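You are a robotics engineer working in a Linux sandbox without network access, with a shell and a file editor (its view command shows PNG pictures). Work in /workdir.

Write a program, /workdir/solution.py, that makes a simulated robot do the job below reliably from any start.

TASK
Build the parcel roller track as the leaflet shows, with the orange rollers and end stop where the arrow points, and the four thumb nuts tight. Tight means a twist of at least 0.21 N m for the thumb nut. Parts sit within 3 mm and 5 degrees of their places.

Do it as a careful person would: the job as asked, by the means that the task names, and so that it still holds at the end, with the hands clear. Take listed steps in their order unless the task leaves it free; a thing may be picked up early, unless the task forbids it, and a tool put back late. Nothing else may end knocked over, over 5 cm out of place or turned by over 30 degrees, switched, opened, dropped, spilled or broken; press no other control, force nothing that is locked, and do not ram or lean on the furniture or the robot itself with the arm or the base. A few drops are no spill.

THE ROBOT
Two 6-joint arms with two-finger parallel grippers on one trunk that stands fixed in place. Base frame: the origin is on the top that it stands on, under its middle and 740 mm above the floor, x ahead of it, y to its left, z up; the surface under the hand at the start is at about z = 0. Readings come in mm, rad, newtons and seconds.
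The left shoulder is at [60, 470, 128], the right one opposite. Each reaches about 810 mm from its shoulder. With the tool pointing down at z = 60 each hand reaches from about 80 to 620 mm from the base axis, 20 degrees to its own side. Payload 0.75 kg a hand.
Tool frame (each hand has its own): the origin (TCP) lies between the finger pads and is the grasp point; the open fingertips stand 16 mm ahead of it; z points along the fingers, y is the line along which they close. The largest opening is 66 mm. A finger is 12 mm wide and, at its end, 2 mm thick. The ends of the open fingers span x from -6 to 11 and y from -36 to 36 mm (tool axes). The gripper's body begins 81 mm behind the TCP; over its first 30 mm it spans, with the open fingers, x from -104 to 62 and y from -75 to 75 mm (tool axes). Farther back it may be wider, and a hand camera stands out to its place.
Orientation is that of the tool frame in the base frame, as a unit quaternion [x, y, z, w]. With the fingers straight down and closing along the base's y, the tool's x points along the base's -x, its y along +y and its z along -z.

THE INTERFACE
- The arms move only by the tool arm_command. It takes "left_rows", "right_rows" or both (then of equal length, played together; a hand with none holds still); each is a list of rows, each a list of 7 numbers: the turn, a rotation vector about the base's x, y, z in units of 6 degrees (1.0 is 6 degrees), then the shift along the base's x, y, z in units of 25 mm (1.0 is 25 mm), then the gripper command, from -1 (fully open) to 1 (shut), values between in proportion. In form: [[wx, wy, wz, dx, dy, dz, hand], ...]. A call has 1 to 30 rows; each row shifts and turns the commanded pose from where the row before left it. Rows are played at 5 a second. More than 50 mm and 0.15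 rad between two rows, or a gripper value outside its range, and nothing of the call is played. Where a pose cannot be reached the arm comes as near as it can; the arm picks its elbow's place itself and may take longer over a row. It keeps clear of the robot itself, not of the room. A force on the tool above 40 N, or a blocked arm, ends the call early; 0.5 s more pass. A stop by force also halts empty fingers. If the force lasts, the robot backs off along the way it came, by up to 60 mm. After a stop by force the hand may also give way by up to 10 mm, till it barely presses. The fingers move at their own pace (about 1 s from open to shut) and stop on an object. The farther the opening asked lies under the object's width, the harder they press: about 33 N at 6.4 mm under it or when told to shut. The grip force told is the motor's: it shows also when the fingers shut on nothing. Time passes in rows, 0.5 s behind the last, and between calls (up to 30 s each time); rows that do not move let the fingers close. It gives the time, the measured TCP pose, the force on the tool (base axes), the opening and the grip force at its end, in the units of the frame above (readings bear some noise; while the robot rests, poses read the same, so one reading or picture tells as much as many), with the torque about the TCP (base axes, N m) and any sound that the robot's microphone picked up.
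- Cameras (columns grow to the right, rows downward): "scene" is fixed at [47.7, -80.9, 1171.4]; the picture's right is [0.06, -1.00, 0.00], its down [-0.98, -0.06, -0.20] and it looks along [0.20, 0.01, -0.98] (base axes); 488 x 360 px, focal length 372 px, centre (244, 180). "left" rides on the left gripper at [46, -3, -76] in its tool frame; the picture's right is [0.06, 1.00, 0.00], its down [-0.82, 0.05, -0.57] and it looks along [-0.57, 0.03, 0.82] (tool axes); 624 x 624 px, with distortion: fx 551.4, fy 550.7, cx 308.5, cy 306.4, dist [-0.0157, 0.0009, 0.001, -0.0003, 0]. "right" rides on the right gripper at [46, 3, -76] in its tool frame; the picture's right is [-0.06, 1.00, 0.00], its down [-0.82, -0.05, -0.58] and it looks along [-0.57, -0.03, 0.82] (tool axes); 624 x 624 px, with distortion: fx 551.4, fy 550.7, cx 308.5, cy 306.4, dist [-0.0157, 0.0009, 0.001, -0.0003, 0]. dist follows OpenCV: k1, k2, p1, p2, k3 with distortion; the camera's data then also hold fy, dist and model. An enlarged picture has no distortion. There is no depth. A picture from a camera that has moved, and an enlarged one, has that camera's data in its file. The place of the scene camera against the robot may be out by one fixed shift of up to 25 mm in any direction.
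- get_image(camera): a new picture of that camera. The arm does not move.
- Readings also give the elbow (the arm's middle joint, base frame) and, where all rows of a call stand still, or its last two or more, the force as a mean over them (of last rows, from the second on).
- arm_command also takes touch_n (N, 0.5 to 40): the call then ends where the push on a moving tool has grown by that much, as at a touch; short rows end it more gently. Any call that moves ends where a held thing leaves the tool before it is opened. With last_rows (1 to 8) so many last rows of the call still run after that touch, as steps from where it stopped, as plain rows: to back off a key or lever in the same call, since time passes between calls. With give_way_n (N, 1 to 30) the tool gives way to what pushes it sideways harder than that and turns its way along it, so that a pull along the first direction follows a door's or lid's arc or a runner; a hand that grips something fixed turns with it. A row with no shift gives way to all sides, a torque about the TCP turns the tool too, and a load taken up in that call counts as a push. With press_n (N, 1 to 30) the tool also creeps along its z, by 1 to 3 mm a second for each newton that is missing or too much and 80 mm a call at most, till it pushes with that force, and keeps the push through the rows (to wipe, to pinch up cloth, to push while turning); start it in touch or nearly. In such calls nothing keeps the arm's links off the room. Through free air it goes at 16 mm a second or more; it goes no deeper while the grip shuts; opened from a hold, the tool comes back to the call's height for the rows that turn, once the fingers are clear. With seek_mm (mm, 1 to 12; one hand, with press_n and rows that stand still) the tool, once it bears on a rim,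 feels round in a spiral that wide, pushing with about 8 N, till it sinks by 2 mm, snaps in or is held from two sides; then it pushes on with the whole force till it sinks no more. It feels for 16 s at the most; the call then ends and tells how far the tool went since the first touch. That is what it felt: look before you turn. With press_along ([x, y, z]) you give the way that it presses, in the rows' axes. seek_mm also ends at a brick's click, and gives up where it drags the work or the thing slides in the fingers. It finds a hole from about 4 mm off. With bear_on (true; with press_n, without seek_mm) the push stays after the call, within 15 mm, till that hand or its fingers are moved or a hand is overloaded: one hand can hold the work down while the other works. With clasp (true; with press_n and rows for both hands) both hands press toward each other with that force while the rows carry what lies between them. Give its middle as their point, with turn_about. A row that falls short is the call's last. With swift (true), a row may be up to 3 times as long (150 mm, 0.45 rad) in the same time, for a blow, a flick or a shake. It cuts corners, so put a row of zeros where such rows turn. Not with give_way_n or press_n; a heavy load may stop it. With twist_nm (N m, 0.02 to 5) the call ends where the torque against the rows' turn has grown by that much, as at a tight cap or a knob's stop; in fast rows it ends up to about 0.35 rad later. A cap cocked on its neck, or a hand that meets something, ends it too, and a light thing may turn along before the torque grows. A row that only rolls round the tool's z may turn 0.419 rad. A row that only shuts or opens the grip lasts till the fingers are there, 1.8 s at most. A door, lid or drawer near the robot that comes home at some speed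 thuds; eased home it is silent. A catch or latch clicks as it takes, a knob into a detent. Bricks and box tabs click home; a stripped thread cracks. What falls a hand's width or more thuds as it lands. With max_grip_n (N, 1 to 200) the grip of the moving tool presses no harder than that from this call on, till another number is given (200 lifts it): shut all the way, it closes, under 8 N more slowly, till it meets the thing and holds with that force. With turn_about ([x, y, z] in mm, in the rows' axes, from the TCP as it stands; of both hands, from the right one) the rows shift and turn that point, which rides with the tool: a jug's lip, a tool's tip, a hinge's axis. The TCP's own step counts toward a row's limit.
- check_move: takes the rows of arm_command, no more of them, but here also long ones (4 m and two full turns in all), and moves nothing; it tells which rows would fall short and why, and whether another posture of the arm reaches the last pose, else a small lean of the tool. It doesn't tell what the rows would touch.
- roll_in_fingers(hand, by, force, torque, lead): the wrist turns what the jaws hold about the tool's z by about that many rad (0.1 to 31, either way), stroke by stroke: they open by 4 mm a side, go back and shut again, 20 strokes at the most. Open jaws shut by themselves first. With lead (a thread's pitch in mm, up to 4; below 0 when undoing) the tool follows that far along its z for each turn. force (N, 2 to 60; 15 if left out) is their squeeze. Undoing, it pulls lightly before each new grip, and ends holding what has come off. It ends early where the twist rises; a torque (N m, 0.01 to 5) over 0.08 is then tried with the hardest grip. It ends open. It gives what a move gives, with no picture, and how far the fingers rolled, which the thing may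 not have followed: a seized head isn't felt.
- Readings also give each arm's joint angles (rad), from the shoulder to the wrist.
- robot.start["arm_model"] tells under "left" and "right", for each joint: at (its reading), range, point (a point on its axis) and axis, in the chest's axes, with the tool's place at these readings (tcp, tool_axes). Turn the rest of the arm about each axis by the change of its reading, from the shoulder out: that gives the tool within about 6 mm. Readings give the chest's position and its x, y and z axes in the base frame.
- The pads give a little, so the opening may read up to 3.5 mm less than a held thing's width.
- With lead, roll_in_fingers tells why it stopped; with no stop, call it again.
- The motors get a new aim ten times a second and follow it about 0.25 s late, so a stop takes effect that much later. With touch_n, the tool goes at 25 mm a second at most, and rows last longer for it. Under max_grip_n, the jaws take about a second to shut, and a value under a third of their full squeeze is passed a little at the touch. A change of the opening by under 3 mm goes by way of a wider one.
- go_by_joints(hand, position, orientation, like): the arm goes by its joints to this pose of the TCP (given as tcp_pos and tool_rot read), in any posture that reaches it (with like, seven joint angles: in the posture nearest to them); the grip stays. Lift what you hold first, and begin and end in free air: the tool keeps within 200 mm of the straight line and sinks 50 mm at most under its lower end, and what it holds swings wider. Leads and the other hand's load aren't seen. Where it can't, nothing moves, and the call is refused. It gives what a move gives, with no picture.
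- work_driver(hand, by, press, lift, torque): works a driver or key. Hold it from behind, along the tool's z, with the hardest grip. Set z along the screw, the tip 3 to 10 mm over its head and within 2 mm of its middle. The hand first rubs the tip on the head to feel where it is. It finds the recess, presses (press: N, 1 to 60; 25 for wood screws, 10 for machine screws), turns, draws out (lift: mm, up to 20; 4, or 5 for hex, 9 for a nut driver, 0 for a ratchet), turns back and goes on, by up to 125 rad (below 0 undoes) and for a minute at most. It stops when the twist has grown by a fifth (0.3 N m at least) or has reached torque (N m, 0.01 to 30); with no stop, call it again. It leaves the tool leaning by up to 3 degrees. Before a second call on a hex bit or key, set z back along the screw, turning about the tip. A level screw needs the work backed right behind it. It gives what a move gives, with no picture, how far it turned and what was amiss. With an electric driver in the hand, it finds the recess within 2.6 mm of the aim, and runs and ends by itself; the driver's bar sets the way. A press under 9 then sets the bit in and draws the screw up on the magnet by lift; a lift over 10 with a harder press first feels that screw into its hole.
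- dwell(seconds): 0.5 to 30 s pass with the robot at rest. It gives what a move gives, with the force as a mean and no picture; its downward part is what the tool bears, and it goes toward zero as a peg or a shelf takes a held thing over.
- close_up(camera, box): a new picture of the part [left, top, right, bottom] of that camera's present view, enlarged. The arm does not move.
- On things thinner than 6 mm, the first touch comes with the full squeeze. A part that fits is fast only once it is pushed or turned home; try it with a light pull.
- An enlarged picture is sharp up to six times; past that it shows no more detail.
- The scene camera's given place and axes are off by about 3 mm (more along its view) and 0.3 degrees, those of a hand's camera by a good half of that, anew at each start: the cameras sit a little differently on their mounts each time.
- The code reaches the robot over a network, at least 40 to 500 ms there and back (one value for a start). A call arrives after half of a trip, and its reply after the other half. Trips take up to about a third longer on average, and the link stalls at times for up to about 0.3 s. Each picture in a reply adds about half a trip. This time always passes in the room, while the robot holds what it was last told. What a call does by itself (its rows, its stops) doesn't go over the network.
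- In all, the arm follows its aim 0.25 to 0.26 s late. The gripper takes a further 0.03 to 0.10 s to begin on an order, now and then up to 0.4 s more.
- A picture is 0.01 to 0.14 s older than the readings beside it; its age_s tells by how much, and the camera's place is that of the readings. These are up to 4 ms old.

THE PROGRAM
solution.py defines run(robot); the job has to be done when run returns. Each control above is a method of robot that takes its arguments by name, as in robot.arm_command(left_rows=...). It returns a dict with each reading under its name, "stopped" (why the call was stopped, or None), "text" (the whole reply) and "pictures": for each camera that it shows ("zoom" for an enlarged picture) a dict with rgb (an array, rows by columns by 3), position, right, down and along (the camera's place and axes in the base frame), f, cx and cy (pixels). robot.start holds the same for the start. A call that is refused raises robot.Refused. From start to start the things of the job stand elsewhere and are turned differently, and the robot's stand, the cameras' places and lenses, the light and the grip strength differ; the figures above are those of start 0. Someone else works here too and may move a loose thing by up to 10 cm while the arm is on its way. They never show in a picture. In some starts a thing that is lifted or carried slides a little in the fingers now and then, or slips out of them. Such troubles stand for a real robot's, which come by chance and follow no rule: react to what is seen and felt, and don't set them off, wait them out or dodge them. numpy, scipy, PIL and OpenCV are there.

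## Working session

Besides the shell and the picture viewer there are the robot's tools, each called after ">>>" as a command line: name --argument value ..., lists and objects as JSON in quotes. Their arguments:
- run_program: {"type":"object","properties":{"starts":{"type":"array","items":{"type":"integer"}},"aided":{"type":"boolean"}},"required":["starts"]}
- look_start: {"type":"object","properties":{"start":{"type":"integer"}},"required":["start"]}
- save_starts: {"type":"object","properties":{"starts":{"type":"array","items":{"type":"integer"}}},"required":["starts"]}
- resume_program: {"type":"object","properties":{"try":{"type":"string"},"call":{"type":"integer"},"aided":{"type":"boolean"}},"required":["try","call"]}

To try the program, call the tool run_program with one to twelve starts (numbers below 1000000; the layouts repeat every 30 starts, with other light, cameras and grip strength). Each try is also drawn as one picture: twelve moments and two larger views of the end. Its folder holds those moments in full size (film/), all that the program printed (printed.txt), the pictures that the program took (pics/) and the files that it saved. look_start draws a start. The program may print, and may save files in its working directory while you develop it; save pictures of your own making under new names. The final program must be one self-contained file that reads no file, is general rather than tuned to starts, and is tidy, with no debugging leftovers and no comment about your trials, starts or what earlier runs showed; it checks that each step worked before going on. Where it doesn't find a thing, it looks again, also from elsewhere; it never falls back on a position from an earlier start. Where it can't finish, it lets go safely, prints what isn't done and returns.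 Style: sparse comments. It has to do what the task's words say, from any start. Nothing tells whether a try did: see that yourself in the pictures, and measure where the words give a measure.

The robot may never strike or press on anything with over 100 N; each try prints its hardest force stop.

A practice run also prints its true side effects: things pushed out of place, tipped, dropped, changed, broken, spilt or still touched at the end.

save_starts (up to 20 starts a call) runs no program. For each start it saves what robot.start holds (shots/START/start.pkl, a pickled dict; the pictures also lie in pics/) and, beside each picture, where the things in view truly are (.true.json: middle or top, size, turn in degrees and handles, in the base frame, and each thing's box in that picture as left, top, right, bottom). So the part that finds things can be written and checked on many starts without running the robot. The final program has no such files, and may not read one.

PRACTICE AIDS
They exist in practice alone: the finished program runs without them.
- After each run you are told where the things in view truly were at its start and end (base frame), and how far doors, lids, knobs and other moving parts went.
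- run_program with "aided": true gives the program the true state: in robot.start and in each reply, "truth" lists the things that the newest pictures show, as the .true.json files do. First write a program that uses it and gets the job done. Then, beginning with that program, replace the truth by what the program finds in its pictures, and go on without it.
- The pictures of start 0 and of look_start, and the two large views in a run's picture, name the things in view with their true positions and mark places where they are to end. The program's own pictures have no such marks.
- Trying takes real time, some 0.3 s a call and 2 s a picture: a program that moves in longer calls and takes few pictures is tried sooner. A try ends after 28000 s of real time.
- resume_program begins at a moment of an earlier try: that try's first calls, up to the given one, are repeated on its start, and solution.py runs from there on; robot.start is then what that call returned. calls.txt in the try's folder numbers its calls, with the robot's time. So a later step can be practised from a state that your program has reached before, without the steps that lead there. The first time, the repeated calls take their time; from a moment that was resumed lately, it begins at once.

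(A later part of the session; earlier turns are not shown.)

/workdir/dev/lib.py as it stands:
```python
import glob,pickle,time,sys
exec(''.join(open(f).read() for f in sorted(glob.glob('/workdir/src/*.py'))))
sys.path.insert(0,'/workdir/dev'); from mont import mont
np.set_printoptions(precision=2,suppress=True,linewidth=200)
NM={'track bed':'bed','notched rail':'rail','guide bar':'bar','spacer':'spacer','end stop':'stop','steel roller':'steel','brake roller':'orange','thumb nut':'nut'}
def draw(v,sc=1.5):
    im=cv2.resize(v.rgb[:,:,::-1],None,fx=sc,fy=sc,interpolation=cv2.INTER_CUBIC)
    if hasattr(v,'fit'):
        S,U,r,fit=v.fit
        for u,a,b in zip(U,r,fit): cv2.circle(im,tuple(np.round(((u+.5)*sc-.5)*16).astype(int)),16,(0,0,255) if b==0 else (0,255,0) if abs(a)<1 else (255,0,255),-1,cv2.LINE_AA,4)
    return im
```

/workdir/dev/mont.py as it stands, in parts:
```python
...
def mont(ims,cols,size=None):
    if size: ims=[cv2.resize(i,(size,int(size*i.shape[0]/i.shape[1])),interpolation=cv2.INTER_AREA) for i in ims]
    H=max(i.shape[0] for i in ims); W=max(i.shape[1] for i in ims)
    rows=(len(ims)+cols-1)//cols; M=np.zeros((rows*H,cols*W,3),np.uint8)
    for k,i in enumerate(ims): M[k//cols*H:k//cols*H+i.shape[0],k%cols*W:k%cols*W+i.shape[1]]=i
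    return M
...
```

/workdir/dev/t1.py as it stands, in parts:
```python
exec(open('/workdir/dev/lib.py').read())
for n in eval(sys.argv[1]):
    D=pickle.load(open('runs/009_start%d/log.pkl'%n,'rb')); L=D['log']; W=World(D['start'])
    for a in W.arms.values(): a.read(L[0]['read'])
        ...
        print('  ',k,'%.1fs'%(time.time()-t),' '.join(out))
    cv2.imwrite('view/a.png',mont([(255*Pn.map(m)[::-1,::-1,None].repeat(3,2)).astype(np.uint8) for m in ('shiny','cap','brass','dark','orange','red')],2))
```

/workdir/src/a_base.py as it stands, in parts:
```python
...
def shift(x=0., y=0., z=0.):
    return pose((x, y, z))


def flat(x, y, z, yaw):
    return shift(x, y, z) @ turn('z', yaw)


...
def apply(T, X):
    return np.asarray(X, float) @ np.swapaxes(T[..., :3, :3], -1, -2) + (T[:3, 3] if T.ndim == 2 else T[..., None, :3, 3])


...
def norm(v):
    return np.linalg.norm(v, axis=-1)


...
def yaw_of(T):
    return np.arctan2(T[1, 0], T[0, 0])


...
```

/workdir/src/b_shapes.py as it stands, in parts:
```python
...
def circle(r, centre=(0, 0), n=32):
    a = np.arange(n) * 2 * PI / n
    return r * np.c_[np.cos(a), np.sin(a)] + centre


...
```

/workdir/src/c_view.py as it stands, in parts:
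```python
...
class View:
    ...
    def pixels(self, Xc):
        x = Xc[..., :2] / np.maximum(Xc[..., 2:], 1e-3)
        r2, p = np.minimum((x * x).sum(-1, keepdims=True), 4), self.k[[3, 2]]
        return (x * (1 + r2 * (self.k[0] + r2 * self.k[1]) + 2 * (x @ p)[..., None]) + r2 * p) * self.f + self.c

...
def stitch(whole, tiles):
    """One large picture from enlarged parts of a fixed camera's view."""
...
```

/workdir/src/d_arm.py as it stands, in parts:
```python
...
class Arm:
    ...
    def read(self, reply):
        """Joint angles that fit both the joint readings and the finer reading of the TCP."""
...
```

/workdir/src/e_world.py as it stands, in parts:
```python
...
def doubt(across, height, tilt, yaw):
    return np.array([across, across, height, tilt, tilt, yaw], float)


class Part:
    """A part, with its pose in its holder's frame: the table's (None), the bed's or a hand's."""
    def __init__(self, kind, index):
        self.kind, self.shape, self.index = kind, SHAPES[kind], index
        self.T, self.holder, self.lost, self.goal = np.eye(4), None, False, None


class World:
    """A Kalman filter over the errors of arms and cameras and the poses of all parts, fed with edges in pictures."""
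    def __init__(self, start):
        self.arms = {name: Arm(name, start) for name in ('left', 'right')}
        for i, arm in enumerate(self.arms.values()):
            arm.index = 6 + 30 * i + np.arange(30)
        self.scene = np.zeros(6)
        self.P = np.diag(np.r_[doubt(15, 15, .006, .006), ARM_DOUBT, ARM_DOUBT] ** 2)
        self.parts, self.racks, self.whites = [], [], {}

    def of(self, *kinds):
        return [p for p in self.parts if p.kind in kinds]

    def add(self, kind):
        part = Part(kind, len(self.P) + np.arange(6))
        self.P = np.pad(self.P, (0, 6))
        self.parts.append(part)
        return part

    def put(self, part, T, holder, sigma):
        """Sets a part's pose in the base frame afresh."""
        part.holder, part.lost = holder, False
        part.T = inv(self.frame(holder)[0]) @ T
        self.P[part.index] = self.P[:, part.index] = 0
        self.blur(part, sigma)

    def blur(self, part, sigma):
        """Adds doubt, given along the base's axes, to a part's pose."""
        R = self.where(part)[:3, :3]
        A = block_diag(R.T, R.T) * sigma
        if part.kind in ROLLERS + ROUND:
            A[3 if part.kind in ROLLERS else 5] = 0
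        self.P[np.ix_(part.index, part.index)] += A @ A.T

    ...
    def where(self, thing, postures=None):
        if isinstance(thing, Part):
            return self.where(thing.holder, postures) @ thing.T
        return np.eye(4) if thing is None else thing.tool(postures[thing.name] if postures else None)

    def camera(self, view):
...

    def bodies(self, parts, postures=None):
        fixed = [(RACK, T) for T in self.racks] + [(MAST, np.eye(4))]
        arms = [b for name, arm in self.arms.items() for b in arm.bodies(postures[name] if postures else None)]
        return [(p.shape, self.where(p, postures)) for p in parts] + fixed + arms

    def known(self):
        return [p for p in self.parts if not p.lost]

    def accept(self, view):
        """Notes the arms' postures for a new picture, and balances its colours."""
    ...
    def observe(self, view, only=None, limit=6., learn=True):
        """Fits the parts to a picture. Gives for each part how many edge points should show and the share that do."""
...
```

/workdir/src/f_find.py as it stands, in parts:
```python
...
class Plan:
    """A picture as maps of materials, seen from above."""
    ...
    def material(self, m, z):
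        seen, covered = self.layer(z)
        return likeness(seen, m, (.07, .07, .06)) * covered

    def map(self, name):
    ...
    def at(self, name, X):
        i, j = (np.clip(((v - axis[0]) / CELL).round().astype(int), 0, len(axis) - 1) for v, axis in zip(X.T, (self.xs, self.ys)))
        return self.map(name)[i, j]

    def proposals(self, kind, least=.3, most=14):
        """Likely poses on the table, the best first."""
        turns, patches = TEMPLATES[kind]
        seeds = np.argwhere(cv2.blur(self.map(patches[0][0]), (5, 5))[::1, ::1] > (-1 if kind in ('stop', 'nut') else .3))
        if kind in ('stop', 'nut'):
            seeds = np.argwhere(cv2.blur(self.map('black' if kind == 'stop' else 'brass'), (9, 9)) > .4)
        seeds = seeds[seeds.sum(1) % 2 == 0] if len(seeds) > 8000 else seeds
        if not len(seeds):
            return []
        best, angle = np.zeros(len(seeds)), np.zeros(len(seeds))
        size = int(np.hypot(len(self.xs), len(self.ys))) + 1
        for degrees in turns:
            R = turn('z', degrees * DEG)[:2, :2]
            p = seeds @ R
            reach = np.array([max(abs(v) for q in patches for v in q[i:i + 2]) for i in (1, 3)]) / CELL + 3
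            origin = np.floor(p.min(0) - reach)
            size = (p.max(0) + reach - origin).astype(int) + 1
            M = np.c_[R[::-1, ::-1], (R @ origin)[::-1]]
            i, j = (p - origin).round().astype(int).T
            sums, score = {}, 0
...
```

```bash
cd /workdir; python3 - <<'E'
import re
s=open('src/e_world.py').read()
s=s.replace("""        self.T, self.holder, self.lost, self.goal = np.eye(4), None, False, None
""","""        self.T, self.holder, self.lost = np.eye(4), None, True
        self.goal, self.rack, self.racked, self.confirmed = None, None, False, False
""")
s=s.replace("""        self.P = np.diag(np.r_[doubt(15, 15, .006, .006), ARM_DOUBT, ARM_DOUBT] ** 2)
        self.parts, self.racks, self.whites = [], [], {}
""","""        kinds = [kind for kind, count in COUNT.items() for _ in range(count)]
        self.parts = [Part(kind, 66 + 6 * i + np.arange(6)) for i, kind in enumerate(kinds)]
        self.P = np.diag(np.r_[doubt(15, 15, .006, .006), ARM_DOUBT, ARM_DOUBT, np.zeros(6 * len(kinds))] ** 2)
        self.bed, self.whites = self.parts[0], {}
""")
s=s.replace('''    def add(self, kind):
        part = Part(kind, len(self.P) + np.arange(6))
        self.P = np.pad(self.P, (0, 6))
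        self.parts.append(part)
        return part

''','')
s=s.replace("""        part.holder, part.lost = holder, False
""","""        part.holder, part.lost, part.racked = holder, False, False
""")
s=s.replace("""        fixed = [(RACK, T) for T in self.racks] + [(MAST, np.eye(4))]
""","""        fixed = self.fixtures()
""")
s=s.replace("""    def bodies(self, parts, postures=None):
""","""    def fixtures(self):
        for p in self.parts:
            if p.racked:
                p.rack = flat(*p.T[:2, 3], 0, yaw_of(p.T))
        return [(RACK, p.rack) for p in self.parts if p.rack is not None] + [(MAST, np.eye(4))]

    def bodies(self, parts, postures=None):
""")
s=s.replace("""        fixed = self.fixtures()
""","").replace("for p in parts] + fixed + arms","for p in parts] + self.fixtures() + arms")
open('src/e_world.py','w').write(s)
s=open('src/f_find.py').read()
old=s[s.index("        seeds = np.argwhere(cv2.blur(self.map(patches"):s.index("        if not len(seeds):")]
s=s.replace(old,"""        seeds = np.argwhere(cv2.blur(self.map('black' if kind == 'stop' else patches[0][0]), (7, 7)) > .3)
        seeds = seeds[seeds.sum(1) % 2 == 0] if len(seeds) > 8000 else seeds
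""")
s=s.replace("        size = int(np.hypot(len(self.xs), len(self.ys))) + 1\n","")
open('src/f_find.py','w').write(s)
E
cat > dev/t2.py <<'E'
exec(open('/workdir/dev/lib.py').read())
def overlaps(W,part):
    T=W.where(part); X=apply(T,part.shape.skin)
    for p in W.known():
        if p is not part:
            Y=apply(inv(W.where(p)),X)
            if ((Y>p.shape.lo-[0,0,0])&(Y<p.shape.hi)).all(1).mean()>.1: return True
for n in eval(sys.argv[1]):
    D=pickle.load(open('runs/009_start%d/log.pkl'%n,'rb')); L=D['log']; W=World(D['start'])
    for a in W.arms.values(): a.read(L[0]['read'])
    t=time.time(); v=W.accept(stitch(L[0]['pic'],[l['pic'] for l in L if l['tag']=='tile'])); Pn=Plan(v,W.camera(v)[0]); print(n,v.size,W.whites,'%.2f'%(time.time()-t))
    tr=D['start']['truth']
    for k in COUNT:
        t=time.time(); R=Pn.proposals(k); out=[]; cand=[]
        part=W.of(k)[0]
        for T,s in R:
            d=[norm(T[:2,3]-x['centre'][:2]) for x in tr if NM[x['name']]==k]
            wood=Pn.at('wood',apply(T,[[x,y,0] for x in range(-40,41,10) for y in(-20,-17,17,20)])[:,:2]).mean()
            if k in ROLLERS: T=T@shift(z=RACK_HEIGHT if wood>.25 else 10)
            W.put(part,T,None,doubt(40,.3,.003,.1))
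            if overlaps(W,part): continue
            m,sh=W.observe(v,[part],limit=5,learn=False).get(part,(0,0))
            ring=apply(T,np.c_[np.vstack([circle(r) for r in (20,26,32)]),np.zeros(96)])[:,:2]
            Pn.maps['table']=Pn.material(TABLE,0); tb=Pn.at('table',ring).mean()
            out.append('%s%.2f/%d:%.2f%s(%d,%d)'%('*' if d and min(d)<30 else '',s,m,sh,'w%.1f'%wood if k in ROLLERS else 't%.2f'%tb if k in ROUND else '',*T[:2,3])); cand.append((s*sh,T))
        part.lost=True
        for p,(s,T) in zip(W.of(k),sorted(cand,key=lambda c:-c[0])):
            W.put(p,T,None,doubt(40,.3,.003,.1)); p.racked=T[2,3]>20; W.observe(v,[p],limit=5)
        print('  ',k,'%.1fs'%(time.time()-t),' '.join(out))
    W.observe(v)
    cv2.imwrite('view/a%d.png'%n,draw(v,1.))
E
python3 dev/t2.py "[0,1,3,6,11,13,19,23,26,28]"
```

```text
0 [1083  593] {'scene': array([138., 143., 141.])} 0.77
   bed 1.0s *1.00/223:0.96(228,1) 0.71/225:0.47(218,-53) 0.60/225:0.43(237,55) 0.53/231:0.35(210,-107) 0.50/227:0.19(248,110) 0.47/273:0.08(467,53) 0.47/268:0.06(480,-3) 0.36/228:0.07(257,85) 0.36/225:0.07(230,88)
   rail 1.0s *0.96/189:0.87(317,241) *0.88/154:0.83(339,-213) 0.72/187:0.42(371,241) 0.71/201:0.49(264,244) 0.70/154:0.47(395,-221) 0.64/161:0.53(290,-209) 0.51/193:0.50(420,239) 0.50/192:0.44(215,244) 0.50/146:0.20(468,-230) 0.46/153:0.44(221,-200) 0.36/181:0.02(476,236) 0.36/188:0.13(165,248)
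   bar 0.9s *0.97/118:0.79(392,-273) *0.97/135:0.98(366,296) 0.69/137:0.75(318,292) 0.69/130:0.50(342,-275) 0.68/136:0.74(414,301) 0.68/110:0.58(441,-273) 0.53/131:0.11(491,-275) 0.53/140:0.66(269,289) 0.53/138:0.38(293,-275) 0.52/134:0.61(464,302) 0.38/114:0.18(243,-273) 0.38/125:0.13(540,-273) 0.37/142:0.42(221,284) 0.37/123:0.52(513,305)
   stop 0.7s *0.97/80:0.91(476,25) *0.50/78:0.79(462,23) *0.45/75:0.48(488,31) 0.30/0:0.00(110,472) 0.30/0:0.00(42,473) 0.30/0:0.00(45,509) 0.30/25:0.00(147,440) 0.30/28:0.00(89,397) 0.30/9:0.00(107,442) 0.30/0:0.00(54,443) 0.30/0:0.00(56,475) 0.30/27:0.00(77,391) 0.30/7:0.00(114,509) 0.30/24:0.00(117,410)
   orange 0.3s *1.00/47:0.45w1.0(324,-389) *1.00/40:0.45w1.0(327,401) 0.62/40:0.10w1.0(326,428) *0.60/45:0.13w1.0(323,-362) 0.59/46:0.09w0.9(321,-416) *0.59/41:0.20w1.0(324,374) 0.36/41:0.12w0.7(335,358) 0.36/46:0.04w0.7(311,-348) 0.34/43:0.07w0.7(314,445) 0.32/44:0.07w0.7(335,-420)
   steel 1.4s *1.18/41:0.61w1.0(267,401) *1.16/40:0.03w1.0(383,403) *1.06/48:0.79w1.0(266,-386) *1.05/40:0.53w0.7(443,400) *0.95/46:0.37w0.6(386,-386) 0.87/32:0.16w0.1(591,536) 0.86/39:0.21w0.0(143,-398) 0.82/36:0.14w0.0(144,389) 0.80/39:0.23w0.1(342,536) 0.79/42:0.26w0.1(228,536) 0.78/39:0.26w0.1(378,536) 0.78/38:0.24w0.1(270,536) 0.78/38:0.21w0.1(309,536) 0.78/24:0.29w0.0(42,2)
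   nut 0.2s 0.86/52:0.90t1.00(408,155) 0.84/46:0.91t1.00(365,-98) *0.84/54:0.83t0.95(504,158) 0.84/58:0.79t0.96(498,-366)
   spacer 0.2s *1.18/51:0.96t0.92(495,-312) 1.15/50:0.16t0.46(587,-164) *1.04/50:0.92t1.00(366,62) 1.02/49:0.10t0.68(596,-29) 1.02/49:0.14t0.74(576,-30) 0.88/23:0.39t0.67(288,-429) 0.87/49:0.37t0.69(573,68) 0.83/19:0.42t0.47(347,-431) 0.65/0:0.00t0.35(54,-384)
1 [1257  842] {'scene': array([141., 146., 146.])} 1.33
   bed 0.8s *1.00/252:0.94(198,83) 0.70/250:0.47(204,137) 0.60/250:0.40(194,28) 0.48/246:0.04(185,-27) 0.48/302:0.04(429,56) 0.47/303:0.07(425,116) 0.35/239:0.08(177,5) 0.35/251:0.09(204,2)
   rail 0.8s *0.89/219:0.63(321,-174) *0.89/206:0.76(315,290) 0.72/205:0.47(371,295) 0.72/213:0.45(375,-174) 0.65/219:0.56(272,-173) 0.62/209:0.51(264,289) 0.50/214:0.02(447,-176) 0.49/202:0.05(444,298) 0.47/196:0.47(222,-171) 0.45/210:0.12(192,284) 0.34/163:0.40(164,-167)
   bar 0.9s *0.98/153:0.98(245,-227) *0.92/147:0.86(468,487) 0.69/126:0.93(197,-231) 0.69/152:0.68(293,-222) 0.68/121:0.93(473,535) 0.62/141:0.82(462,439) 0.53/106:0.92(147,-234) 0.53/149:0.54(342,-219) 0.53/101:0.87(477,583) 0.47/145:0.66(456,391) 0.38/85:0.91(96,-240) 0.38/80:0.90(482,631) 0.37/147:0.39(390,-215)
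   stop 0.8s *0.95/87:0.98(425,88) *0.50/84:0.95(438,86) *0.44/87:0.08(411,86) 0.30/0:0.00(116,547) 0.30/0:0.00(60,518) 0.30/0:0.00(86,517) 0.30/6:0.00(83,439) 0.30/0:0.00(51,-465) 0.30/0:0.00(135,506) 0.30/0:0.00(105,518) 0.30/0:0.00(81,542) 0.30/0:0.00(131,535) 0.30/14:0.00(48,-393) 0.30/0:0.00(114,479)
   orange 0.4s *1.00/50:0.44w1.0(261,-332) *1.00/50:0.40w1.0(260,457) *0.62/52:0.12w1.0(260,-359) 0.61/50:0.06w0.9(258,484) *0.59/49:0.41w0.9(260,430) *0.58/50:0.16w1.0(258,-305) 0.38/50:0.04w0.7(248,-377) 0.37/48:0.04w0.7(248,418) 0.37/46:0.11w0.7(270,497) 0.35/52:0.06w0.7(266,-384) 0.35/49:0.04w0.8(270,-291) 0.34/50:0.14w0.0(359,-455) 0.34/49:0.08w0.1(359,-428)
   steel 1.7s *1.15/50:0.62w1.0(315,455) *1.10/50:0.58w0.8(200,457) *1.09/50:0.82w1.0(203,-332) *1.01/49:0.45w0.7(375,455) *1.00/49:0.45w0.6(323,-332) 0.90/35:0.03w0.0(540,596) 0.89/32:0.03w0.0(209,595) 0.88/13:0.00w0.0(32,7) 0.87/40:0.23w0.1(411,596) 0.82/44:0.25w0.1(384,596) 0.80/45:0.22w0.1(351,596) 0.80/26:0.42w0.0(123,395) 0.80/41:0.00w0.1(239,595) 0.79/47:0.02w0.1(281,595)
   nut 0.2s 0.84/55:0.91t0.96(410,-326) 0.83/54:0.85t1.00(375,-15) 0.82/48:0.88t1.00(362,214) *0.82/52:0.83t1.00(354,50)
   spacer 0.5s 1.11/59:0.22t0.43(522,-111) 1.05/61:0.18t0.68(683,193) 1.03/59:0.07t0.69(512,25) 1.02/59:0.08t0.62(528,20) 1.01/58:0.24t0.97(647,-50) *0.98/58:0.97t1.00(404,-74) *0.96/57:0.95t1.00(381,143) 0.91/58:0.40t0.69(510,122) 0.85/0:0.00t0.41(57,605) 0.83/0:0.00t0.74(144,599) 0.75/61:0.36t0.94(302,-521) 0.74/60:0.47t0.95(300,-480) 0.68/0:0.00t0.72(129,605) 0.68/0:0.00t0.68(90,605)
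3 [1173 1036] {'scene': array([136. , 143.5, 139. ])} 1.41
   bed 0.8s *1.00/249:0.95(222,25) 0.71/251:0.44(228,-29) 0.61/242:0.40(216,79) 0.53/250:0.24(234,-83) 0.50/233:0.06(207,136) 0.48/284:0.05(489,37) 0.47/288:0.06(480,-21) 0.36/245:0.07(227,104) 0.36/225:0.04(201,92)
   rail 1.0s *0.98/188:0.89(380,277) *0.92/165:0.78(348,-207) 0.71/187:0.49(432,277) 0.71/195:0.49(327,278) 0.70/163:0.54(402,-206) 0.65/168:0.52(299,-209) 0.53/186:0.53(482,274) 0.51/197:0.40(278,278) 0.49/162:0.40(476,-204) 0.49/170:0.42(249,-209) 0.37/185:0.02(540,271) 0.36/174:0.06(191,-213) 0.35/171:0.42(228,278)
   bar 1.0s *0.97/112:0.97(326,-258) *0.96/138:0.99(353,328) 0.69/106:0.74(374,-254) 0.68/110:0.72(278,-263) 0.68/138:0.75(302,329) 0.67/137:0.77(404,325) 0.53/107:0.58(422,-249) 0.53/111:0.60(230,-267) 0.52/125:0.66(252,331) 0.51/135:0.63(453,323) 0.38/102:0.47(470,-245) 0.37/110:0.46(182,-273) 0.36/118:0.47(204,335) 0.35/134:0.47(501,319)
   stop 0.7s *0.97/83:0.89(486,5) *0.52/84:0.89(473,4) *0.47/81:0.06(500,4) 0.30/0:0.00(38,532) 0.30/0:0.00(99,443) 0.30/0:0.00(39,503) 0.30/0:0.00(53,448) 0.30/0:0.00(57,506) 0.30/0:0.00(90,518) 0.30/0:0.00(102,461) 0.30/9:0.00(128,454) 0.30/0:0.00(72,431) 0.30/0:0.00(72,470) 0.30/0:0.00(74,517)
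   orange 0.4s *1.00/51:0.51w0.8(311,-363) *1.00/36:0.50w1.0(314,427) 0.63/37:0.14w0.9(312,454) 0.62/51:0.10w0.9(312,-336) *0.60/51:0.10w0.9(312,-390) *0.59/37:0.08w1.0(312,400) 0.36/35:0.11w0.6(318,479) 0.35/52:0.04w0.7(324,-321) *0.35/53:0.15w0.6(324,-405) *0.33/41:0.10w0.8(324,386) 0.33/39:0.10w0.7(300,466)
   steel 1.5s *1.19/38:0.63w1.0(254,427) *1.17/36:0.56w1.0(369,428) *1.07/51:0.84w0.9(255,-360) *1.04/35:0.37w0.7(428,427) *1.00/50:0.46w0.6(375,-360) 0.83/28:0.18w0.0(638,559) 0.82/0:0.00w0.0(35,19) 0.81/39:0.26w0.1(347,559) 0.79/38:0.21w0.1(428,559) 0.79/39:0.26w0.1(392,559) 0.79/36:0.25w0.1(458,559) 0.79/39:0.23w0.1(320,559) 0.77/36:0.25w0.1(494,559) 0.77/36:0.25w0.1(527,559)
   nut 0.2s 0.86/53:0.79t1.00(386,-23) 0.86/56:0.84t1.00(377,166) 0.83/51:0.86t1.00(375,-93) *0.82/57:0.81t0.93(540,407)
   spacer 0.3s *1.18/55:0.98t1.00(426,-93) *1.18/53:0.98t1.00(395,61) 1.12/56:0.36t0.48(572,-131) 1.05/53:0.04t0.63(579,5) 1.03/53:0.15t0.68(564,0) 0.89/54:0.37t0.72(561,98) 0.87/26:0.08t0.48(54,-357) 0.82/30:0.37t0.59(338,-407) 0.81/20:0.55t0.59(296,-407) 0.74/28:0.36t0.79(278,-407) 0.70/0:0.00t0.41(87,653) 0.70/0:0.00t0.51(167,-455)
6 [955 976] {'scene': array([164., 170., 168.])} 0.80
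   bed 0.8s *1.00/213:0.96(297,1) 0.71/210:0.48(294,56) 0.60/217:0.42(299,-54) 0.49/220:0.19(302,-110) 0.48/237:0.06(495,34) 0.48/255:0.09(494,-24) 0.36/216:0.13(287,-84) 0.35/218:0.09(314,-72)
   rail 0.8s *0.98/172:0.89(279,223) *0.90/152:0.83(348,-239) 0.74/150:0.55(404,-239) 0.71/170:0.47(332,227) 0.68/174:0.51(230,220) 0.65/151:0.62(299,-236) 0.52/176:0.45(180,217) 0.52/170:0.53(381,230) 0.50/150:0.41(477,-240) 0.47/155:0.48(249,-236) 0.37/163:0.45(131,212) 0.37/169:0.01(440,233) 0.34/157:0.04(191,-237)
   bar 1.1s *0.97/98:0.96(443,-287) *0.92/117:0.97(405,301) 0.69/95:0.74(393,-285) 0.68/96:0.73(492,-288) 0.66/115:0.78(455,299) 0.65/120:0.76(356,304) 0.53/98:0.60(344,-282) 0.52/95:0.58(542,-288) 0.51/116:0.65(504,298) 0.49/122:0.62(306,305) 0.37/101:0.47(294,-281) 0.36/95:0.47(591,-290) 0.35/117:0.50(554,296) 0.34/124:0.49(257,302)
   stop 0.6s *0.97/76:0.89(497,4) *0.50/75:0.08(483,5) *0.47/74:0.05(510,5) 0.30/0:0.00(92,514) 0.30/0:0.00(138,494) 0.30/0:0.00(47,487) 0.30/0:0.00(56,514)
   orange 0.4s *1.00/48:0.50w1.0(318,-387) *1.00/32:0.22w1.0(321,406) 0.62/32:0.09w0.9(320,433) 0.61/48:0.10w0.9(317,-414) *0.60/48:0.10w0.9(317,-360) *0.59/33:0.12w0.9(321,379) 0.37/31:0.19w0.8(309,365) 0.36/52:0.08w0.8(329,-347) 0.34/51:0.04w0.7(329,-428) 0.33/35:0.17w0.7(308,449) 0.32/29:0.00w0.7(333,437) 0.31/52:0.06w0.0(417,-515) 0.31/52:0.04w0.1(416,-488)
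   steel 1.7s *1.19/32:0.75w1.0(263,406) *1.19/33:0.52w1.0(378,404) *1.09/49:0.78w0.9(261,-384) *1.02/32:0.47w0.6(438,404) *0.95/46:0.61w0.5(381,-387) 0.90/35:0.11w0.1(638,532) 0.84/35:0.46w0.0(137,-401) 0.79/35:0.06w0.1(605,532) 0.78/33:0.09w0.1(402,533) 0.78/26:0.12w0.1(195,533) 0.78/34:0.06w0.1(578,532) 0.77/35:0.46w0.0(534,170) 0.77/34:0.12w0.1(429,533) 0.77/34:0.03w0.1(467,532)
   nut 0.2s 0.85/50:0.96t1.00(428,-86) *0.84/48:0.92t1.00(428,-167) *0.79/57:0.89t0.94(489,170) *0.79/57:0.88t0.92(620,328) 0.59/39:0.56t0.82(125,649)
   spacer 0.4s 1.18/45:0.98t1.00(440,109) 1.12/50:0.32t0.47(579,-156) 1.06/47:0.94t1.00(104,61) 1.04/48:0.08t0.65(587,-20) 1.02/48:0.21t0.68(572,-26) 0.91/28:0.32t0.62(285,-426) 0.90/45:0.56t0.68(567,74) 0.87/25:0.52t0.49(341,-428) 0.84/25:0.28t0.51(299,-428) 0.79/14:0.50t0.90(246,-429) 0.77/30:0.47t0.80(123,629) 0.77/0:0.00t0.63(27,35)
11 [1266  904] {'scene': array([134.5, 144. , 145. ])} 1.25
   bed 0.8s *0.99/301:0.97(287,-12) 0.71/254:0.43(284,43) 0.59/296:0.48(291,-68) 0.53/255:0.08(278,97) 0.50/291:0.35(294,-123) 0.48/291:0.07(483,-75) 0.47/297:0.06(479,-15) 0.46/299:0.10(293,82) 0.36/295:0.07(279,-98) 0.36/244:0.11(306,-89)
   rail 0.9s *0.95/206:0.64(377,-224) *0.91/166:0.69(372,245) 0.71/202:0.48(428,-224) 0.69/165:0.59(428,245) 0.67/196:0.59(327,-224) 0.64/168:0.64(320,244) 0.51/200:0.52(477,-224) 0.50/166:0.47(278,-224) 0.48/163:0.50(477,247) 0.47/166:0.48(254,245) 0.39/197:0.01(536,-224) 0.37/166:0.36(533,244) 0.36/135:0.57(228,-227)
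   bar 0.9s *0.96/92:1.00(237,-272) *0.96/106:1.00(362,287) 0.69/78:0.86(189,-267) 0.69/106:0.69(312,284) 0.68/111:0.76(285,-276) 0.68/105:0.73(411,287) 0.54/87:0.56(141,-263) 0.53/136:0.58(333,-281) 0.53/111:0.57(263,284) 0.52/99:0.61(461,284) 0.40/90:0.17(92,-260) 0.39/143:0.49(383,-282) 0.38/110:0.43(213,284) 0.37/99:0.48(510,284)
   stop 0.9s *0.97/82:0.94(482,-44) *0.50/83:0.07(468,-48) *0.48/83:0.70(495,-45) 0.30/0:0.00(65,466) 0.30/0:0.00(120,467) 0.30/0:0.00(87,470) 0.30/0:0.00(96,455) 0.30/18:0.00(128,397) 0.30/0:0.00(47,439) 0.30/12:0.08(75,425) 0.30/7:0.00(69,398) 0.30/0:0.00(135,464) 0.30/18:0.06(69,-399) 0.30/0:0.00(45,461)
   orange 0.6s *1.00/51:0.49w1.0(311,395) 1.00/47:0.51w1.0(306,-393) 0.63/46:0.09w0.9(305,-420) *0.60/48:0.12w0.9(309,422) 0.60/50:0.12w0.9(309,368) 0.58/47:0.09w0.9(303,-366) 0.39/45:0.13w0.7(315,-437) 0.39/50:0.10w0.9(315,-359) 0.37/45:0.11w0.0(405,-515) 0.37/48:0.15w0.1(404,-488) 0.37/47:0.06w0.7(297,356) 0.36/54:0.04w0.6(297,437) 0.35/46:0.04w0.6(300,-446) *0.30/49:0.06w0.6(297,395)
   steel 2.4s *1.13/52:0.73w0.6(248,394) *1.11/50:0.80w0.8(365,394) *1.08/49:0.47w0.8(423,395) 1.05/47:0.70w1.0(249,-393) *1.03/45:0.22w0.6(369,-393) 0.95/39:0.21w0.0(638,538) 0.85/43:0.26w0.0(332,538) 0.85/40:0.23w0.0(524,538) 0.84/42:0.24w0.0(440,538) 0.84/42:0.24w0.0(404,538) 0.84/42:0.24w0.0(377,538) 0.84/33:0.15w0.0(263,538) 0.84/43:0.21w0.0(299,538) 0.84/22:0.36w0.0(123,-399)
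   nut 0.3s *0.85/52:0.88t1.00(405,53) *0.84/57:0.86t0.95(420,-159) *0.83/53:0.81t1.00(366,194) 0.81/56:0.80t0.95(506,-371)
   spacer 0.4s *1.17/57:0.89t1.00(434,148) 1.11/56:0.25t0.39(572,-176) 1.04/56:0.09t0.76(558,-39) 1.02/56:0.20t0.60(578,-47) 0.91/57:0.16t0.65(560,58) 0.70/0:0.00t0.74(185,526) 0.70/0:0.00t0.75(74,556) 0.65/0:0.00t0.31(137,-527) 0.63/58:0.38t0.93(347,-542) 0.62/58:0.47t0.93(233,-542)
13 [1176  934] {'scene': array([106., 121., 125.])} 1.31
   bed 1.0s *1.00/307:0.79(314,32) 0.71/329:0.25(314,88) 0.60/302:0.36(317,-23) 0.50/260:0.06(321,-78) 0.50/303:0.04(305,142) 0.47/329:0.05(507,29) 0.46/311:0.07(503,-32) 0.38/289:0.07(305,-53) 0.37/268:0.10(330,-36) 0.34/286:0.09(327,32)
   rail 0.8s *0.96/248:0.65(408,251) *0.76/193:0.06(335,-212) 0.69/242:0.52(356,250) 0.69/245:0.45(459,254) 0.57/187:0.04(386,-221) *0.55/201:0.45(284,-200) 0.53/240:0.50(509,256) 0.52/203:0.46(306,248) 0.45/183:0.50(438,-231) 0.41/204:0.03(234,-192) 0.37/173:0.60(257,247) 0.36/236:0.00(558,257) 0.32/193:0.04(179,-173) 0.31/184:0.03(459,-222)
   bar 0.9s *0.96/177:1.00(342,302) *0.85/134:0.94(377,-278) 0.70/149:0.93(293,301) 0.67/140:0.74(326,-278) 0.67/185:0.75(392,304) 0.58/132:0.73(428,-278) 0.53/124:0.92(243,299) 0.49/180:0.63(441,305) 0.46/141:0.65(275,-278) 0.44/130:0.57(477,-279) 0.38/94:0.90(192,296) 0.34/178:0.47(489,311) 0.31/144:0.51(224,-278) 0.30/128:0.45(528,-279)
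   stop 0.9s *0.93/81:0.93(507,0) 0.50/77:0.06(521,1) *0.45/78:0.04(494,1) 0.30/0:0.00(125,349) 0.30/0:0.00(104,400) 0.30/0:0.00(144,335) 0.30/22:0.00(150,299) 0.30/0:0.00(119,397) 0.30/0:0.00(158,331) 0.30/0:0.00(98,268)
   orange 0.5s *1.00/73:0.45w0.8(333,401) *0.98/33:0.09w0.8(335,-395) 0.63/30:0.10w0.8(336,-422) 0.62/71:0.07w0.7(332,374) 0.59/74:0.05w0.9(332,428) *0.59/33:0.45w0.9(333,-368) 0.56/27:0.19w0.1(434,-495) 0.55/28:0.39w0.1(429,-470) 0.41/31:0.23w0.0(591,-153) 0.36/71:0.06w0.8(344,442) 0.35/34:0.09w0.6(326,-438) 0.35/37:0.03w0.8(345,-356) 0.34/32:0.19w0.1(611,-171) 0.33/30:0.10w0.9(341,-447)
   steel 2.2s *1.16/72:0.06w0.8(390,401) *1.16/73:0.82w0.8(273,401) *1.14/70:0.40w0.5(450,401) 1.03/29:0.41w0.6(401,-392) *0.84/32:0.50w0.5(275,-392) 0.80/59:0.03w0.1(515,556) 0.79/64:0.05w0.1(467,556) 0.79/66:0.05w0.1(576,557) 0.77/0:0.00w0.0(45,-66) 0.77/47:0.43w0.0(609,557) 0.77/39:0.13w0.0(611,-89)
   nut 0.2s *0.82/59:0.81t0.92(558,332) 0.81/54:0.74t0.91(465,116) 0.80/54:0.74t0.84(503,-110) 0.79/54:0.74t0.88(443,34)
   spacer 0.4s *1.11/0:0.00t0.55(150,2) *1.10/61:0.95t0.98(438,197) 1.06/56:0.16t0.73(621,-72) 1.05/56:0.14t0.73(590,-50) 1.02/54:0.20t0.41(606,-195) 1.01/56:0.14t0.60(603,-60) 0.82/60:0.10t0.56(585,53) 0.81/0:0.00t0.48(29,-101) 0.80/60:0.08t0.58(600,44) 0.72/0:0.00t0.49(219,17) 0.70/0:0.00t0.38(183,482) 0.68/0:0.00t0.34(38,-380)
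19 [1131  599] {'scene': array([101., 112., 117.])} 0.71
   bed 1.1s *0.99/236:0.92(270,143) 0.71/237:0.42(264,197) 0.60/237:0.11(273,88) 0.53/241:0.10(258,251) 0.49/282:0.13(465,178) 0.49/236:0.11(279,32) 0.48/279:0.08(459,121) 0.44/241:0.13(273,238) 0.37/237:0.09(264,49) 0.37/235:0.07(290,58)
   rail 1.2s *0.96/197:0.89(345,365) *0.92/198:0.75(218,-102) 0.70/194:0.37(270,-108) 0.69/205:0.50(294,367) 0.68/193:0.48(399,365) 0.68/176:0.45(164,-95) 0.51/201:0.49(449,365) 0.50/191:0.47(245,367) 0.49/195:0.05(342,-119) 0.48/144:0.47(116,-89) 0.37/111:0.49(57,-81) 0.35/184:0.08(498,367) 0.35/198:0.14(189,365)
   bar 1.0s *0.97/139:0.67(362,-161) *0.96/142:0.97(384,410) 0.69/143:0.71(335,409) 0.68/139:0.50(411,-161) 0.68/142:0.49(312,-161) 0.67/141:0.78(434,412) 0.53/147:0.10(263,-162) 0.53/133:0.59(285,407) 0.53/117:0.49(461,-162) 0.51/139:0.62(483,412) 0.38/116:0.61(237,403) 0.37/108:0.14(510,-164) 0.37/148:0.11(213,-159) 0.35/114:0.56(533,415)
   stop 0.7s *0.98/80:0.95(462,149) *0.49/82:0.10(476,148) 0.47/81:0.05(449,148) 0.30/0:0.00(90,524) 0.30/18:0.00(59,412) 0.30/0:0.00(71,484) 0.30/0:0.00(39,464) 0.30/0:0.00(93,458) 0.30/0:0.00(123,461) 0.30/0:0.00(51,470) 0.30/11:0.00(110,460) 0.30/0:0.00(48,485) 0.30/0:0.00(36,443) 0.30/0:0.00(54,440)
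   orange 0.5s *1.00/50:0.56w1.0(297,-273) *1.00/43:0.49w1.0(297,515) 0.61/42:0.12w1.0(297,542) *0.61/51:0.16w1.0(296,-300) 0.58/51:0.08w0.9(294,-246) *0.58/43:0.12w1.0(297,488) 0.36/47:0.09w0.8(306,-234) 0.35/40:0.00w0.7(309,562) 0.34/47:0.09w0.7(308,-314) 0.34/48:0.08w0.6(282,562) 0.33/46:0.11w0.0(396,-402) 0.33/46:0.11w0.1(393,-375) *0.33/46:0.09w0.8(309,475)
   steel 1.5s *1.18/42:0.62w1.0(354,515) *1.16/44:0.70w1.0(240,515) *1.12/52:0.79w1.0(239,-275) *1.07/41:0.39w0.7(413,514) *1.06/50:0.46w0.5(362,-272) 0.91/35:0.00w0.0(587,649) 0.85/0:0.00w0.0(116,406) 0.83/36:0.14w0.1(443,649) 0.83/30:0.37w0.0(117,-387) 0.82/40:0.10w0.1(479,649) 0.82/40:0.10w0.1(512,649) 0.81/40:0.12w0.1(545,649) 0.79/29:0.07w0.1(416,649) 0.74/39:0.36w0.0(549,329)
   nut 0.2s *0.85/49:0.88t1.00(390,29) *0.84/48:0.90t1.00(401,151) 0.83/57:0.84t1.00(435,-210) 0.82/52:0.90t1.00(401,217)
   spacer 0.3s 1.18/48:0.83t1.00(111,149) 1.14/59:0.51t0.85(218,-458) 1.13/52:0.19t0.46(557,-50) *1.11/52:0.94t1.00(398,82) 1.06/58:0.52t0.87(219,-420) 1.02/53:0.09t0.70(546,83) 1.02/53:0.19t0.59(561,83) 0.90/35:0.40t0.49(221,-494) 0.89/52:0.27t0.69(543,182) 0.81/40:0.45t0.59(335,-497) 0.78/56:0.45t0.89(333,-459)
23 [979 943] {'scene': array([140., 141., 138.])} 1.11
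   bed 0.9s *0.98/260:0.87(182,59) 0.70/253:0.10(186,115) 0.61/266:0.36(176,5) 0.50/218:0.07(174,-53) 0.47/288:0.09(431,46) 0.47/276:0.07(423,107) 0.46/247:0.06(177,160) 0.38/252:0.05(189,1) 0.36/222:0.05(161,-29)
   rail 1.0s *0.87/167:0.90(374,274) *0.65/129:0.89(212,-186) 0.61/182:0.40(297,-185) 0.60/168:0.51(423,274) 0.59/167:0.51(318,275) 0.46/166:0.45(473,274) 0.43/167:0.44(269,274) 0.39/213:0.39(347,-183) 0.38/92:0.70(161,-186) *0.32/128:0.62(215,-200) 0.32/165:0.02(522,274)
   bar 0.9s *0.96/151:0.99(444,-252) *0.89/92:0.87(416,313) 0.69/155:0.66(396,-248) 0.68/151:0.78(492,-258) 0.67/97:0.68(465,314) 0.65/91:0.64(363,313) 0.53/152:0.53(348,-243) 0.53/100:0.58(515,316) 0.52/148:0.64(540,-263) 0.48/99:0.45(312,313) 0.38/128:0.48(300,-239) 0.38/104:0.45(563,320) 0.36/145:0.51(588,-269) 0.32/106:0.00(263,311)
   stop 0.6s *0.97/79:0.95(431,76) *0.51/82:0.94(417,74) *0.45/81:0.05(444,77)
   orange 0.4s *1.00/54:0.50w1.0(306,-366) *1.00/27:0.41w1.0(306,428) 0.61/53:0.11w0.9(306,-339) *0.60/25:0.44w1.0(305,401) 0.60/26:0.12w0.9(306,455) *0.58/55:0.09w0.9(305,-393) 0.37/28:0.25w0.7(296,472) 0.36/54:0.09w0.7(294,-323) *0.36/58:0.09w0.7(317,-407) *0.35/28:0.11w0.8(297,376) *0.35/32:0.03w0.8(317,385) 0.31/36:0.06w0.1(555,-131)
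   steel 1.6s *1.20/55:0.78w0.8(248,-368) *1.14/26:0.62w1.0(246,425) *1.11/27:0.37w1.0(362,424) *1.11/54:0.44w0.8(366,-363) *1.07/28:0.39w0.8(419,424) 0.85/0:0.00w0.0(35,10) 0.82/34:0.35w0.0(636,539) 0.78/31:0.45w0.0(509,166) 0.76/50:0.62w0.0(171,-114) 0.76/33:0.00w0.0(468,539) 0.75/33:0.00w0.0(411,539) 0.75/21:0.52w0.1(183,539)
   nut 0.2s 0.84/55:0.73t0.93(485,-68) 0.79/55:0.89t0.93(464,-149) 0.78/54:0.83t0.94(393,-36) *0.75/53:0.75t0.88(423,221)
   spacer 0.3s *1.19/53:0.98t1.00(380,43) *1.14/58:0.97t1.00(347,-95) 1.10/55:0.40t0.44(570,-144) 1.08/52:0.31t0.57(578,-5) 1.07/52:0.17t0.69(554,-17) 0.93/49:0.06t0.74(546,80) 0.86/0:0.00t0.48(111,647) 0.85/0:0.00t0.56(107,-431) 0.82/49:0.39t0.65(560,91) 0.78/0:0.00t0.58(26,-173) 0.74/0:0.00t0.40(27,-396) 0.72/0:0.00t0.37(39,-192)
26 [1290  829] {'scene': array([137., 142., 136.])} 1.36
   bed 1.0s *1.00/267:0.97(249,46) 0.70/268:0.44(249,101) 0.60/262:0.42(248,-9) 0.50/265:0.22(246,-66) 0.49/319:0.05(417,79) 0.48/319:0.09(428,136) 0.42/266:0.06(263,115) 0.35/264:0.11(261,-42) 0.35/263:0.04(234,-23)
   rail 1.0s *0.92/223:0.87(281,-155) *0.92/223:0.72(116,67) 0.71/222:0.47(336,-153) 0.67/226:0.39(120,16) 0.67/225:0.45(114,118) 0.65/226:0.54(230,-158) 0.53/223:0.40(122,-33) 0.52/220:0.01(410,-149) 0.49/221:0.36(111,167) 0.48/192:0.53(180,-161) 0.40/222:0.07(128,-81) 0.36/154:0.01(123,-161) 0.35/223:0.05(113,217)
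   bar 1.2s *0.95/113:0.58(345,323) *0.94/153:0.99(399,-222) 0.68/113:0.45(296,323) 0.68/153:0.76(449,-224) 0.67/157:0.77(350,-221) 0.67/111:0.39(395,325) 0.52/116:0.39(246,322) 0.52/111:0.18(444,325) 0.51/159:0.62(300,-219) 0.51/149:0.60(498,-224) 0.36/107:0.11(494,323) 0.36/113:0.10(197,325) 0.36/162:0.47(251,-216) 0.36/131:0.55(548,-224)
   stop 0.8s *0.97/88:0.97(422,106) *0.51/85:0.75(435,101) 0.45/87:0.92(408,110) 0.30/0:0.00(63,-438) 0.30/16:0.00(110,-443) 0.30/0:0.00(99,455) 0.30/0:0.00(71,454) 0.30/0:0.00(72,-465) 0.30/0:0.00(74,-383) 0.30/0:0.00(48,-411) 0.30/0:0.00(54,-396) 0.30/0:0.00(50,412) 0.30/31:0.00(83,-401) 0.30/0:0.00(96,-453)
   orange 0.4s *1.00/53:0.45w1.0(251,457) *1.00/53:0.34w1.0(248,-335) 0.61/54:0.09w1.0(249,-362) *0.60/52:0.08w1.0(248,430) 0.59/54:0.07w0.9(249,484) *0.59/55:0.11w1.0(248,-308) 0.37/52:0.10w0.0(350,-456) 0.37/52:0.08w0.1(347,-429) 0.37/55:0.11w0.8(260,-299) 0.36/52:0.04w0.7(261,-377) 0.35/54:0.07w0.7(260,413) 0.35/49:0.04w0.7(261,496)
   steel 1.8s *1.18/53:0.60w1.0(306,455) *1.12/35:0.74w0.9(191,454) *1.04/55:0.78w1.0(192,-333) *1.02/50:0.48w0.6(366,455) *0.99/53:0.19w0.5(315,-333) 0.80/15:0.00w0.0(27,8) 0.79/29:0.00w0.1(209,595) 0.77/50:0.16w0.0(461,244) 0.77/49:0.00w0.1(341,595) 0.77/50:0.00w0.1(278,595) 0.77/47:0.00w0.1(392,595) 0.77/45:0.00w0.1(419,595) 0.76/13:0.38w0.0(114,395) 0.76/45:0.00w0.1(458,595)
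   nut 0.2s 0.86/57:0.79t1.00(362,13) *0.85/52:0.83t1.00(372,116) 0.82/56:0.86t0.98(423,-30) 0.80/54:0.83t0.96(476,370)
   spacer 0.3s *1.20/61:0.97t1.00(462,-294) 1.10/59:0.39t0.44(513,-96) 1.09/63:0.11t0.68(681,200) 1.04/61:0.23t0.73(501,38) 1.04/62:0.13t0.97(647,-44) 1.02/60:0.12t0.64(522,32) 0.96/66:0.39t0.88(293,-485) 0.94/10:0.60t0.79(170,-485) 0.93/60:0.30t0.95(677,322) 0.92/60:0.13t0.66(497,136) 0.91/66:0.36t0.88(291,-522) *0.91/55:0.91t1.00(242,274) 0.88/0:0.00t0.44(60,608)
28 [1290  931] {'scene': array([200., 205., 199.])} 1.43
   bed 1.1s *1.00/409:0.92(188,-24) 0.70/356:0.44(185,-80) 0.60/400:0.34(188,31) 0.50/370:0.04(479,31) 0.50/381:0.05(492,-24) 0.49/357:0.15(189,86) 0.37/389:0.07(201,43) 0.35/344:0.04(174,55) 0.31/367:0.05(491,38)
   rail 1.2s *0.90/178:0.88(359,-210) *0.89/211:0.94(345,248) 0.69/193:0.53(431,-212) 0.64/208:0.47(399,242) 0.63/168:0.43(308,-209) 0.61/205:0.51(297,256) 0.47/223:0.00(486,-213) 0.47/169:0.50(249,262) 0.46/206:0.52(447,235) 0.46/177:0.04(258,-207) 0.33/142:0.64(201,269) 0.32/201:0.08(504,227) 0.32/189:0.01(198,-206)
   bar 1.2s *0.93/159:1.00(309,181) *0.89/117:1.00(461,-276) 0.66/140:0.77(510,-278) 0.65/156:0.78(357,175) 0.65/148:0.75(260,184) 0.61/97:0.92(411,-275) 0.51/150:0.65(407,172) 0.51/165:0.62(560,-281) 0.50/122:0.73(210,187) 0.46/75:0.88(362,-275) 0.36/160:0.49(609,-282) 0.35/149:0.53(458,169) 0.34/105:0.65(162,191)
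   stop 0.8s *0.97/104:0.93(489,2) *0.53/101:0.92(476,1) *0.48/97:0.07(501,8) 0.30/0:0.00(269,-326) 0.30/0:0.00(291,-345)
   orange 0.3s *1.00/35:0.60w0.7(312,413) 0.61/34:0.06w0.8(314,440) *0.60/35:0.43w0.9(312,386) 0.36/39:0.05w0.6(302,449) 0.34/34:0.09w0.8(306,361) *0.34/42:0.17w0.8(324,374) 0.31/39:0.10w0.1(590,-93) *0.31/35:0.03w0.8(299,383)
   steel 1.4s *1.17/33:0.42w0.6(431,412) *1.09/33:0.82w0.5(378,-372) *1.07/35:0.20w0.7(369,410) *1.05/35:0.74w0.9(257,412) 0.91/36:0.03w0.0(636,527) 0.81/0:0.00w0.0(182,523) 0.81/43:0.12w0.0(602,-11) 0.80/37:0.59w0.0(531,188) 0.79/37:0.30w0.0(494,526) 0.79/37:0.24w0.0(44,-20) 0.79/38:0.29w0.0(464,526) 0.79/41:0.29w0.0(351,524) 0.79/42:0.29w0.0(324,524)
   nut 0.2s 0.82/54:0.85t0.92(435,-36) 0.81/55:0.89t0.92(470,-161) *0.80/53:0.92t0.87(554,320) 0.75/53:0.96t0.86(548,385)
   spacer 0.3s *1.17/62:0.97t1.00(309,14) *1.16/63:0.98t1.00(344,-107) 1.07/62:0.24t0.47(599,-113) 1.07/61:0.21t0.64(614,25) 1.06/61:0.21t0.72(584,13) 0.93/61:0.10t0.76(597,17) 0.93/60:0.05t0.72(575,109) 0.89/0:0.00t0.24(255,-393) 0.80/60:0.13t0.58(591,119) 0.78/0:0.00t0.52(32,76) 0.73/0:0.00t0.73(176,-218) 0.73/0:0.00t0.65(32,1)
```

```bash
cd /workdir; cat > dev/t3.py <<'E'
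exec(open('/workdir/dev/lib.py').read())
ims=[]
for n in eval(sys.argv[1]):
    D=pickle.load(open('runs/009_start%d/log.pkl'%n,'rb')); L=D['log']; W=World(D['start'])
    for a in W.arms.values(): a.read(L[0]['read'])
    v=W.accept(stitch(L[0]['pic'],[l['pic'] for l in L if l['tag']=='tile'])); Pn=Plan(v,W.camera(v)[0])
    for k in ('rail','orange','steel'):
        for p,(T,s) in zip(W.of(k),Pn.proposals(k)):
            W.put(p,T@shift(z=RACK_HEIGHT*(k in ROLLERS)),None,doubt(40,.3,.003,.1)); p.racked=k in ROLLERS
    for p in W.known(): print(p.kind,W.observe(v,[p],limit=4).get(p),end=';')
    print([ (round(s,2)) for m,s in W.observe(v).values()])
    im=draw(v,3)
    for p in W.of('orange')+W.of('rail')[1:]:
        u=(v.pixels(apply(inv(W.camera(v)[0]),p.T[:3,3]))*3).astype(int); ims.append(im[max(u[1]-300,0):u[1]+200,max(u[0]-250,0):u[0]+250])
cv2.imwrite('view/a.png',mont(ims,3))
E
python3 dev/t3.py "[0,13]"
```

```text
rail (187, np.float64(0.8556149732620321));rail (153, np.float64(0.7908496732026143));orange (40, np.float64(0.475));orange (33, np.float64(0.42424242424242425));steel (33, np.float64(0.7575757575757576));steel (33, np.float64(0.7272727272727273));steel (40, np.float64(0.875));steel (33, np.float64(0.48484848484848486));steel (40, np.float64(0.575));[np.float64(0.86), np.float64(0.8), np.float64(0.48), np.float64(0.42), np.float64(0.7), np.float64(0.7), np.float64(0.88), np.float64(0.45), np.float64(0.55)]
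rail (245, np.float64(0.8816326530612245));rail (194, np.float64(0.03608247422680412));orange (63, np.float64(0.4603174603174603));orange (24, np.float64(0.4166666666666667));steel (62, np.float64(0.7419354838709677));steel (62, np.float64(0.9032258064516129));steel (60, np.float64(0.18333333333333332));steel (23, np.float64(0.4782608695652174));steel (45, np.float64(0.13333333333333333));[np.float64(0.9), np.float64(0.06), np.float64(0.44), np.float64(0.46), np.float64(0.79), np.float64(0.9), np.float64(0.12), np.float64(0.36), np.float64(0.16)]
```

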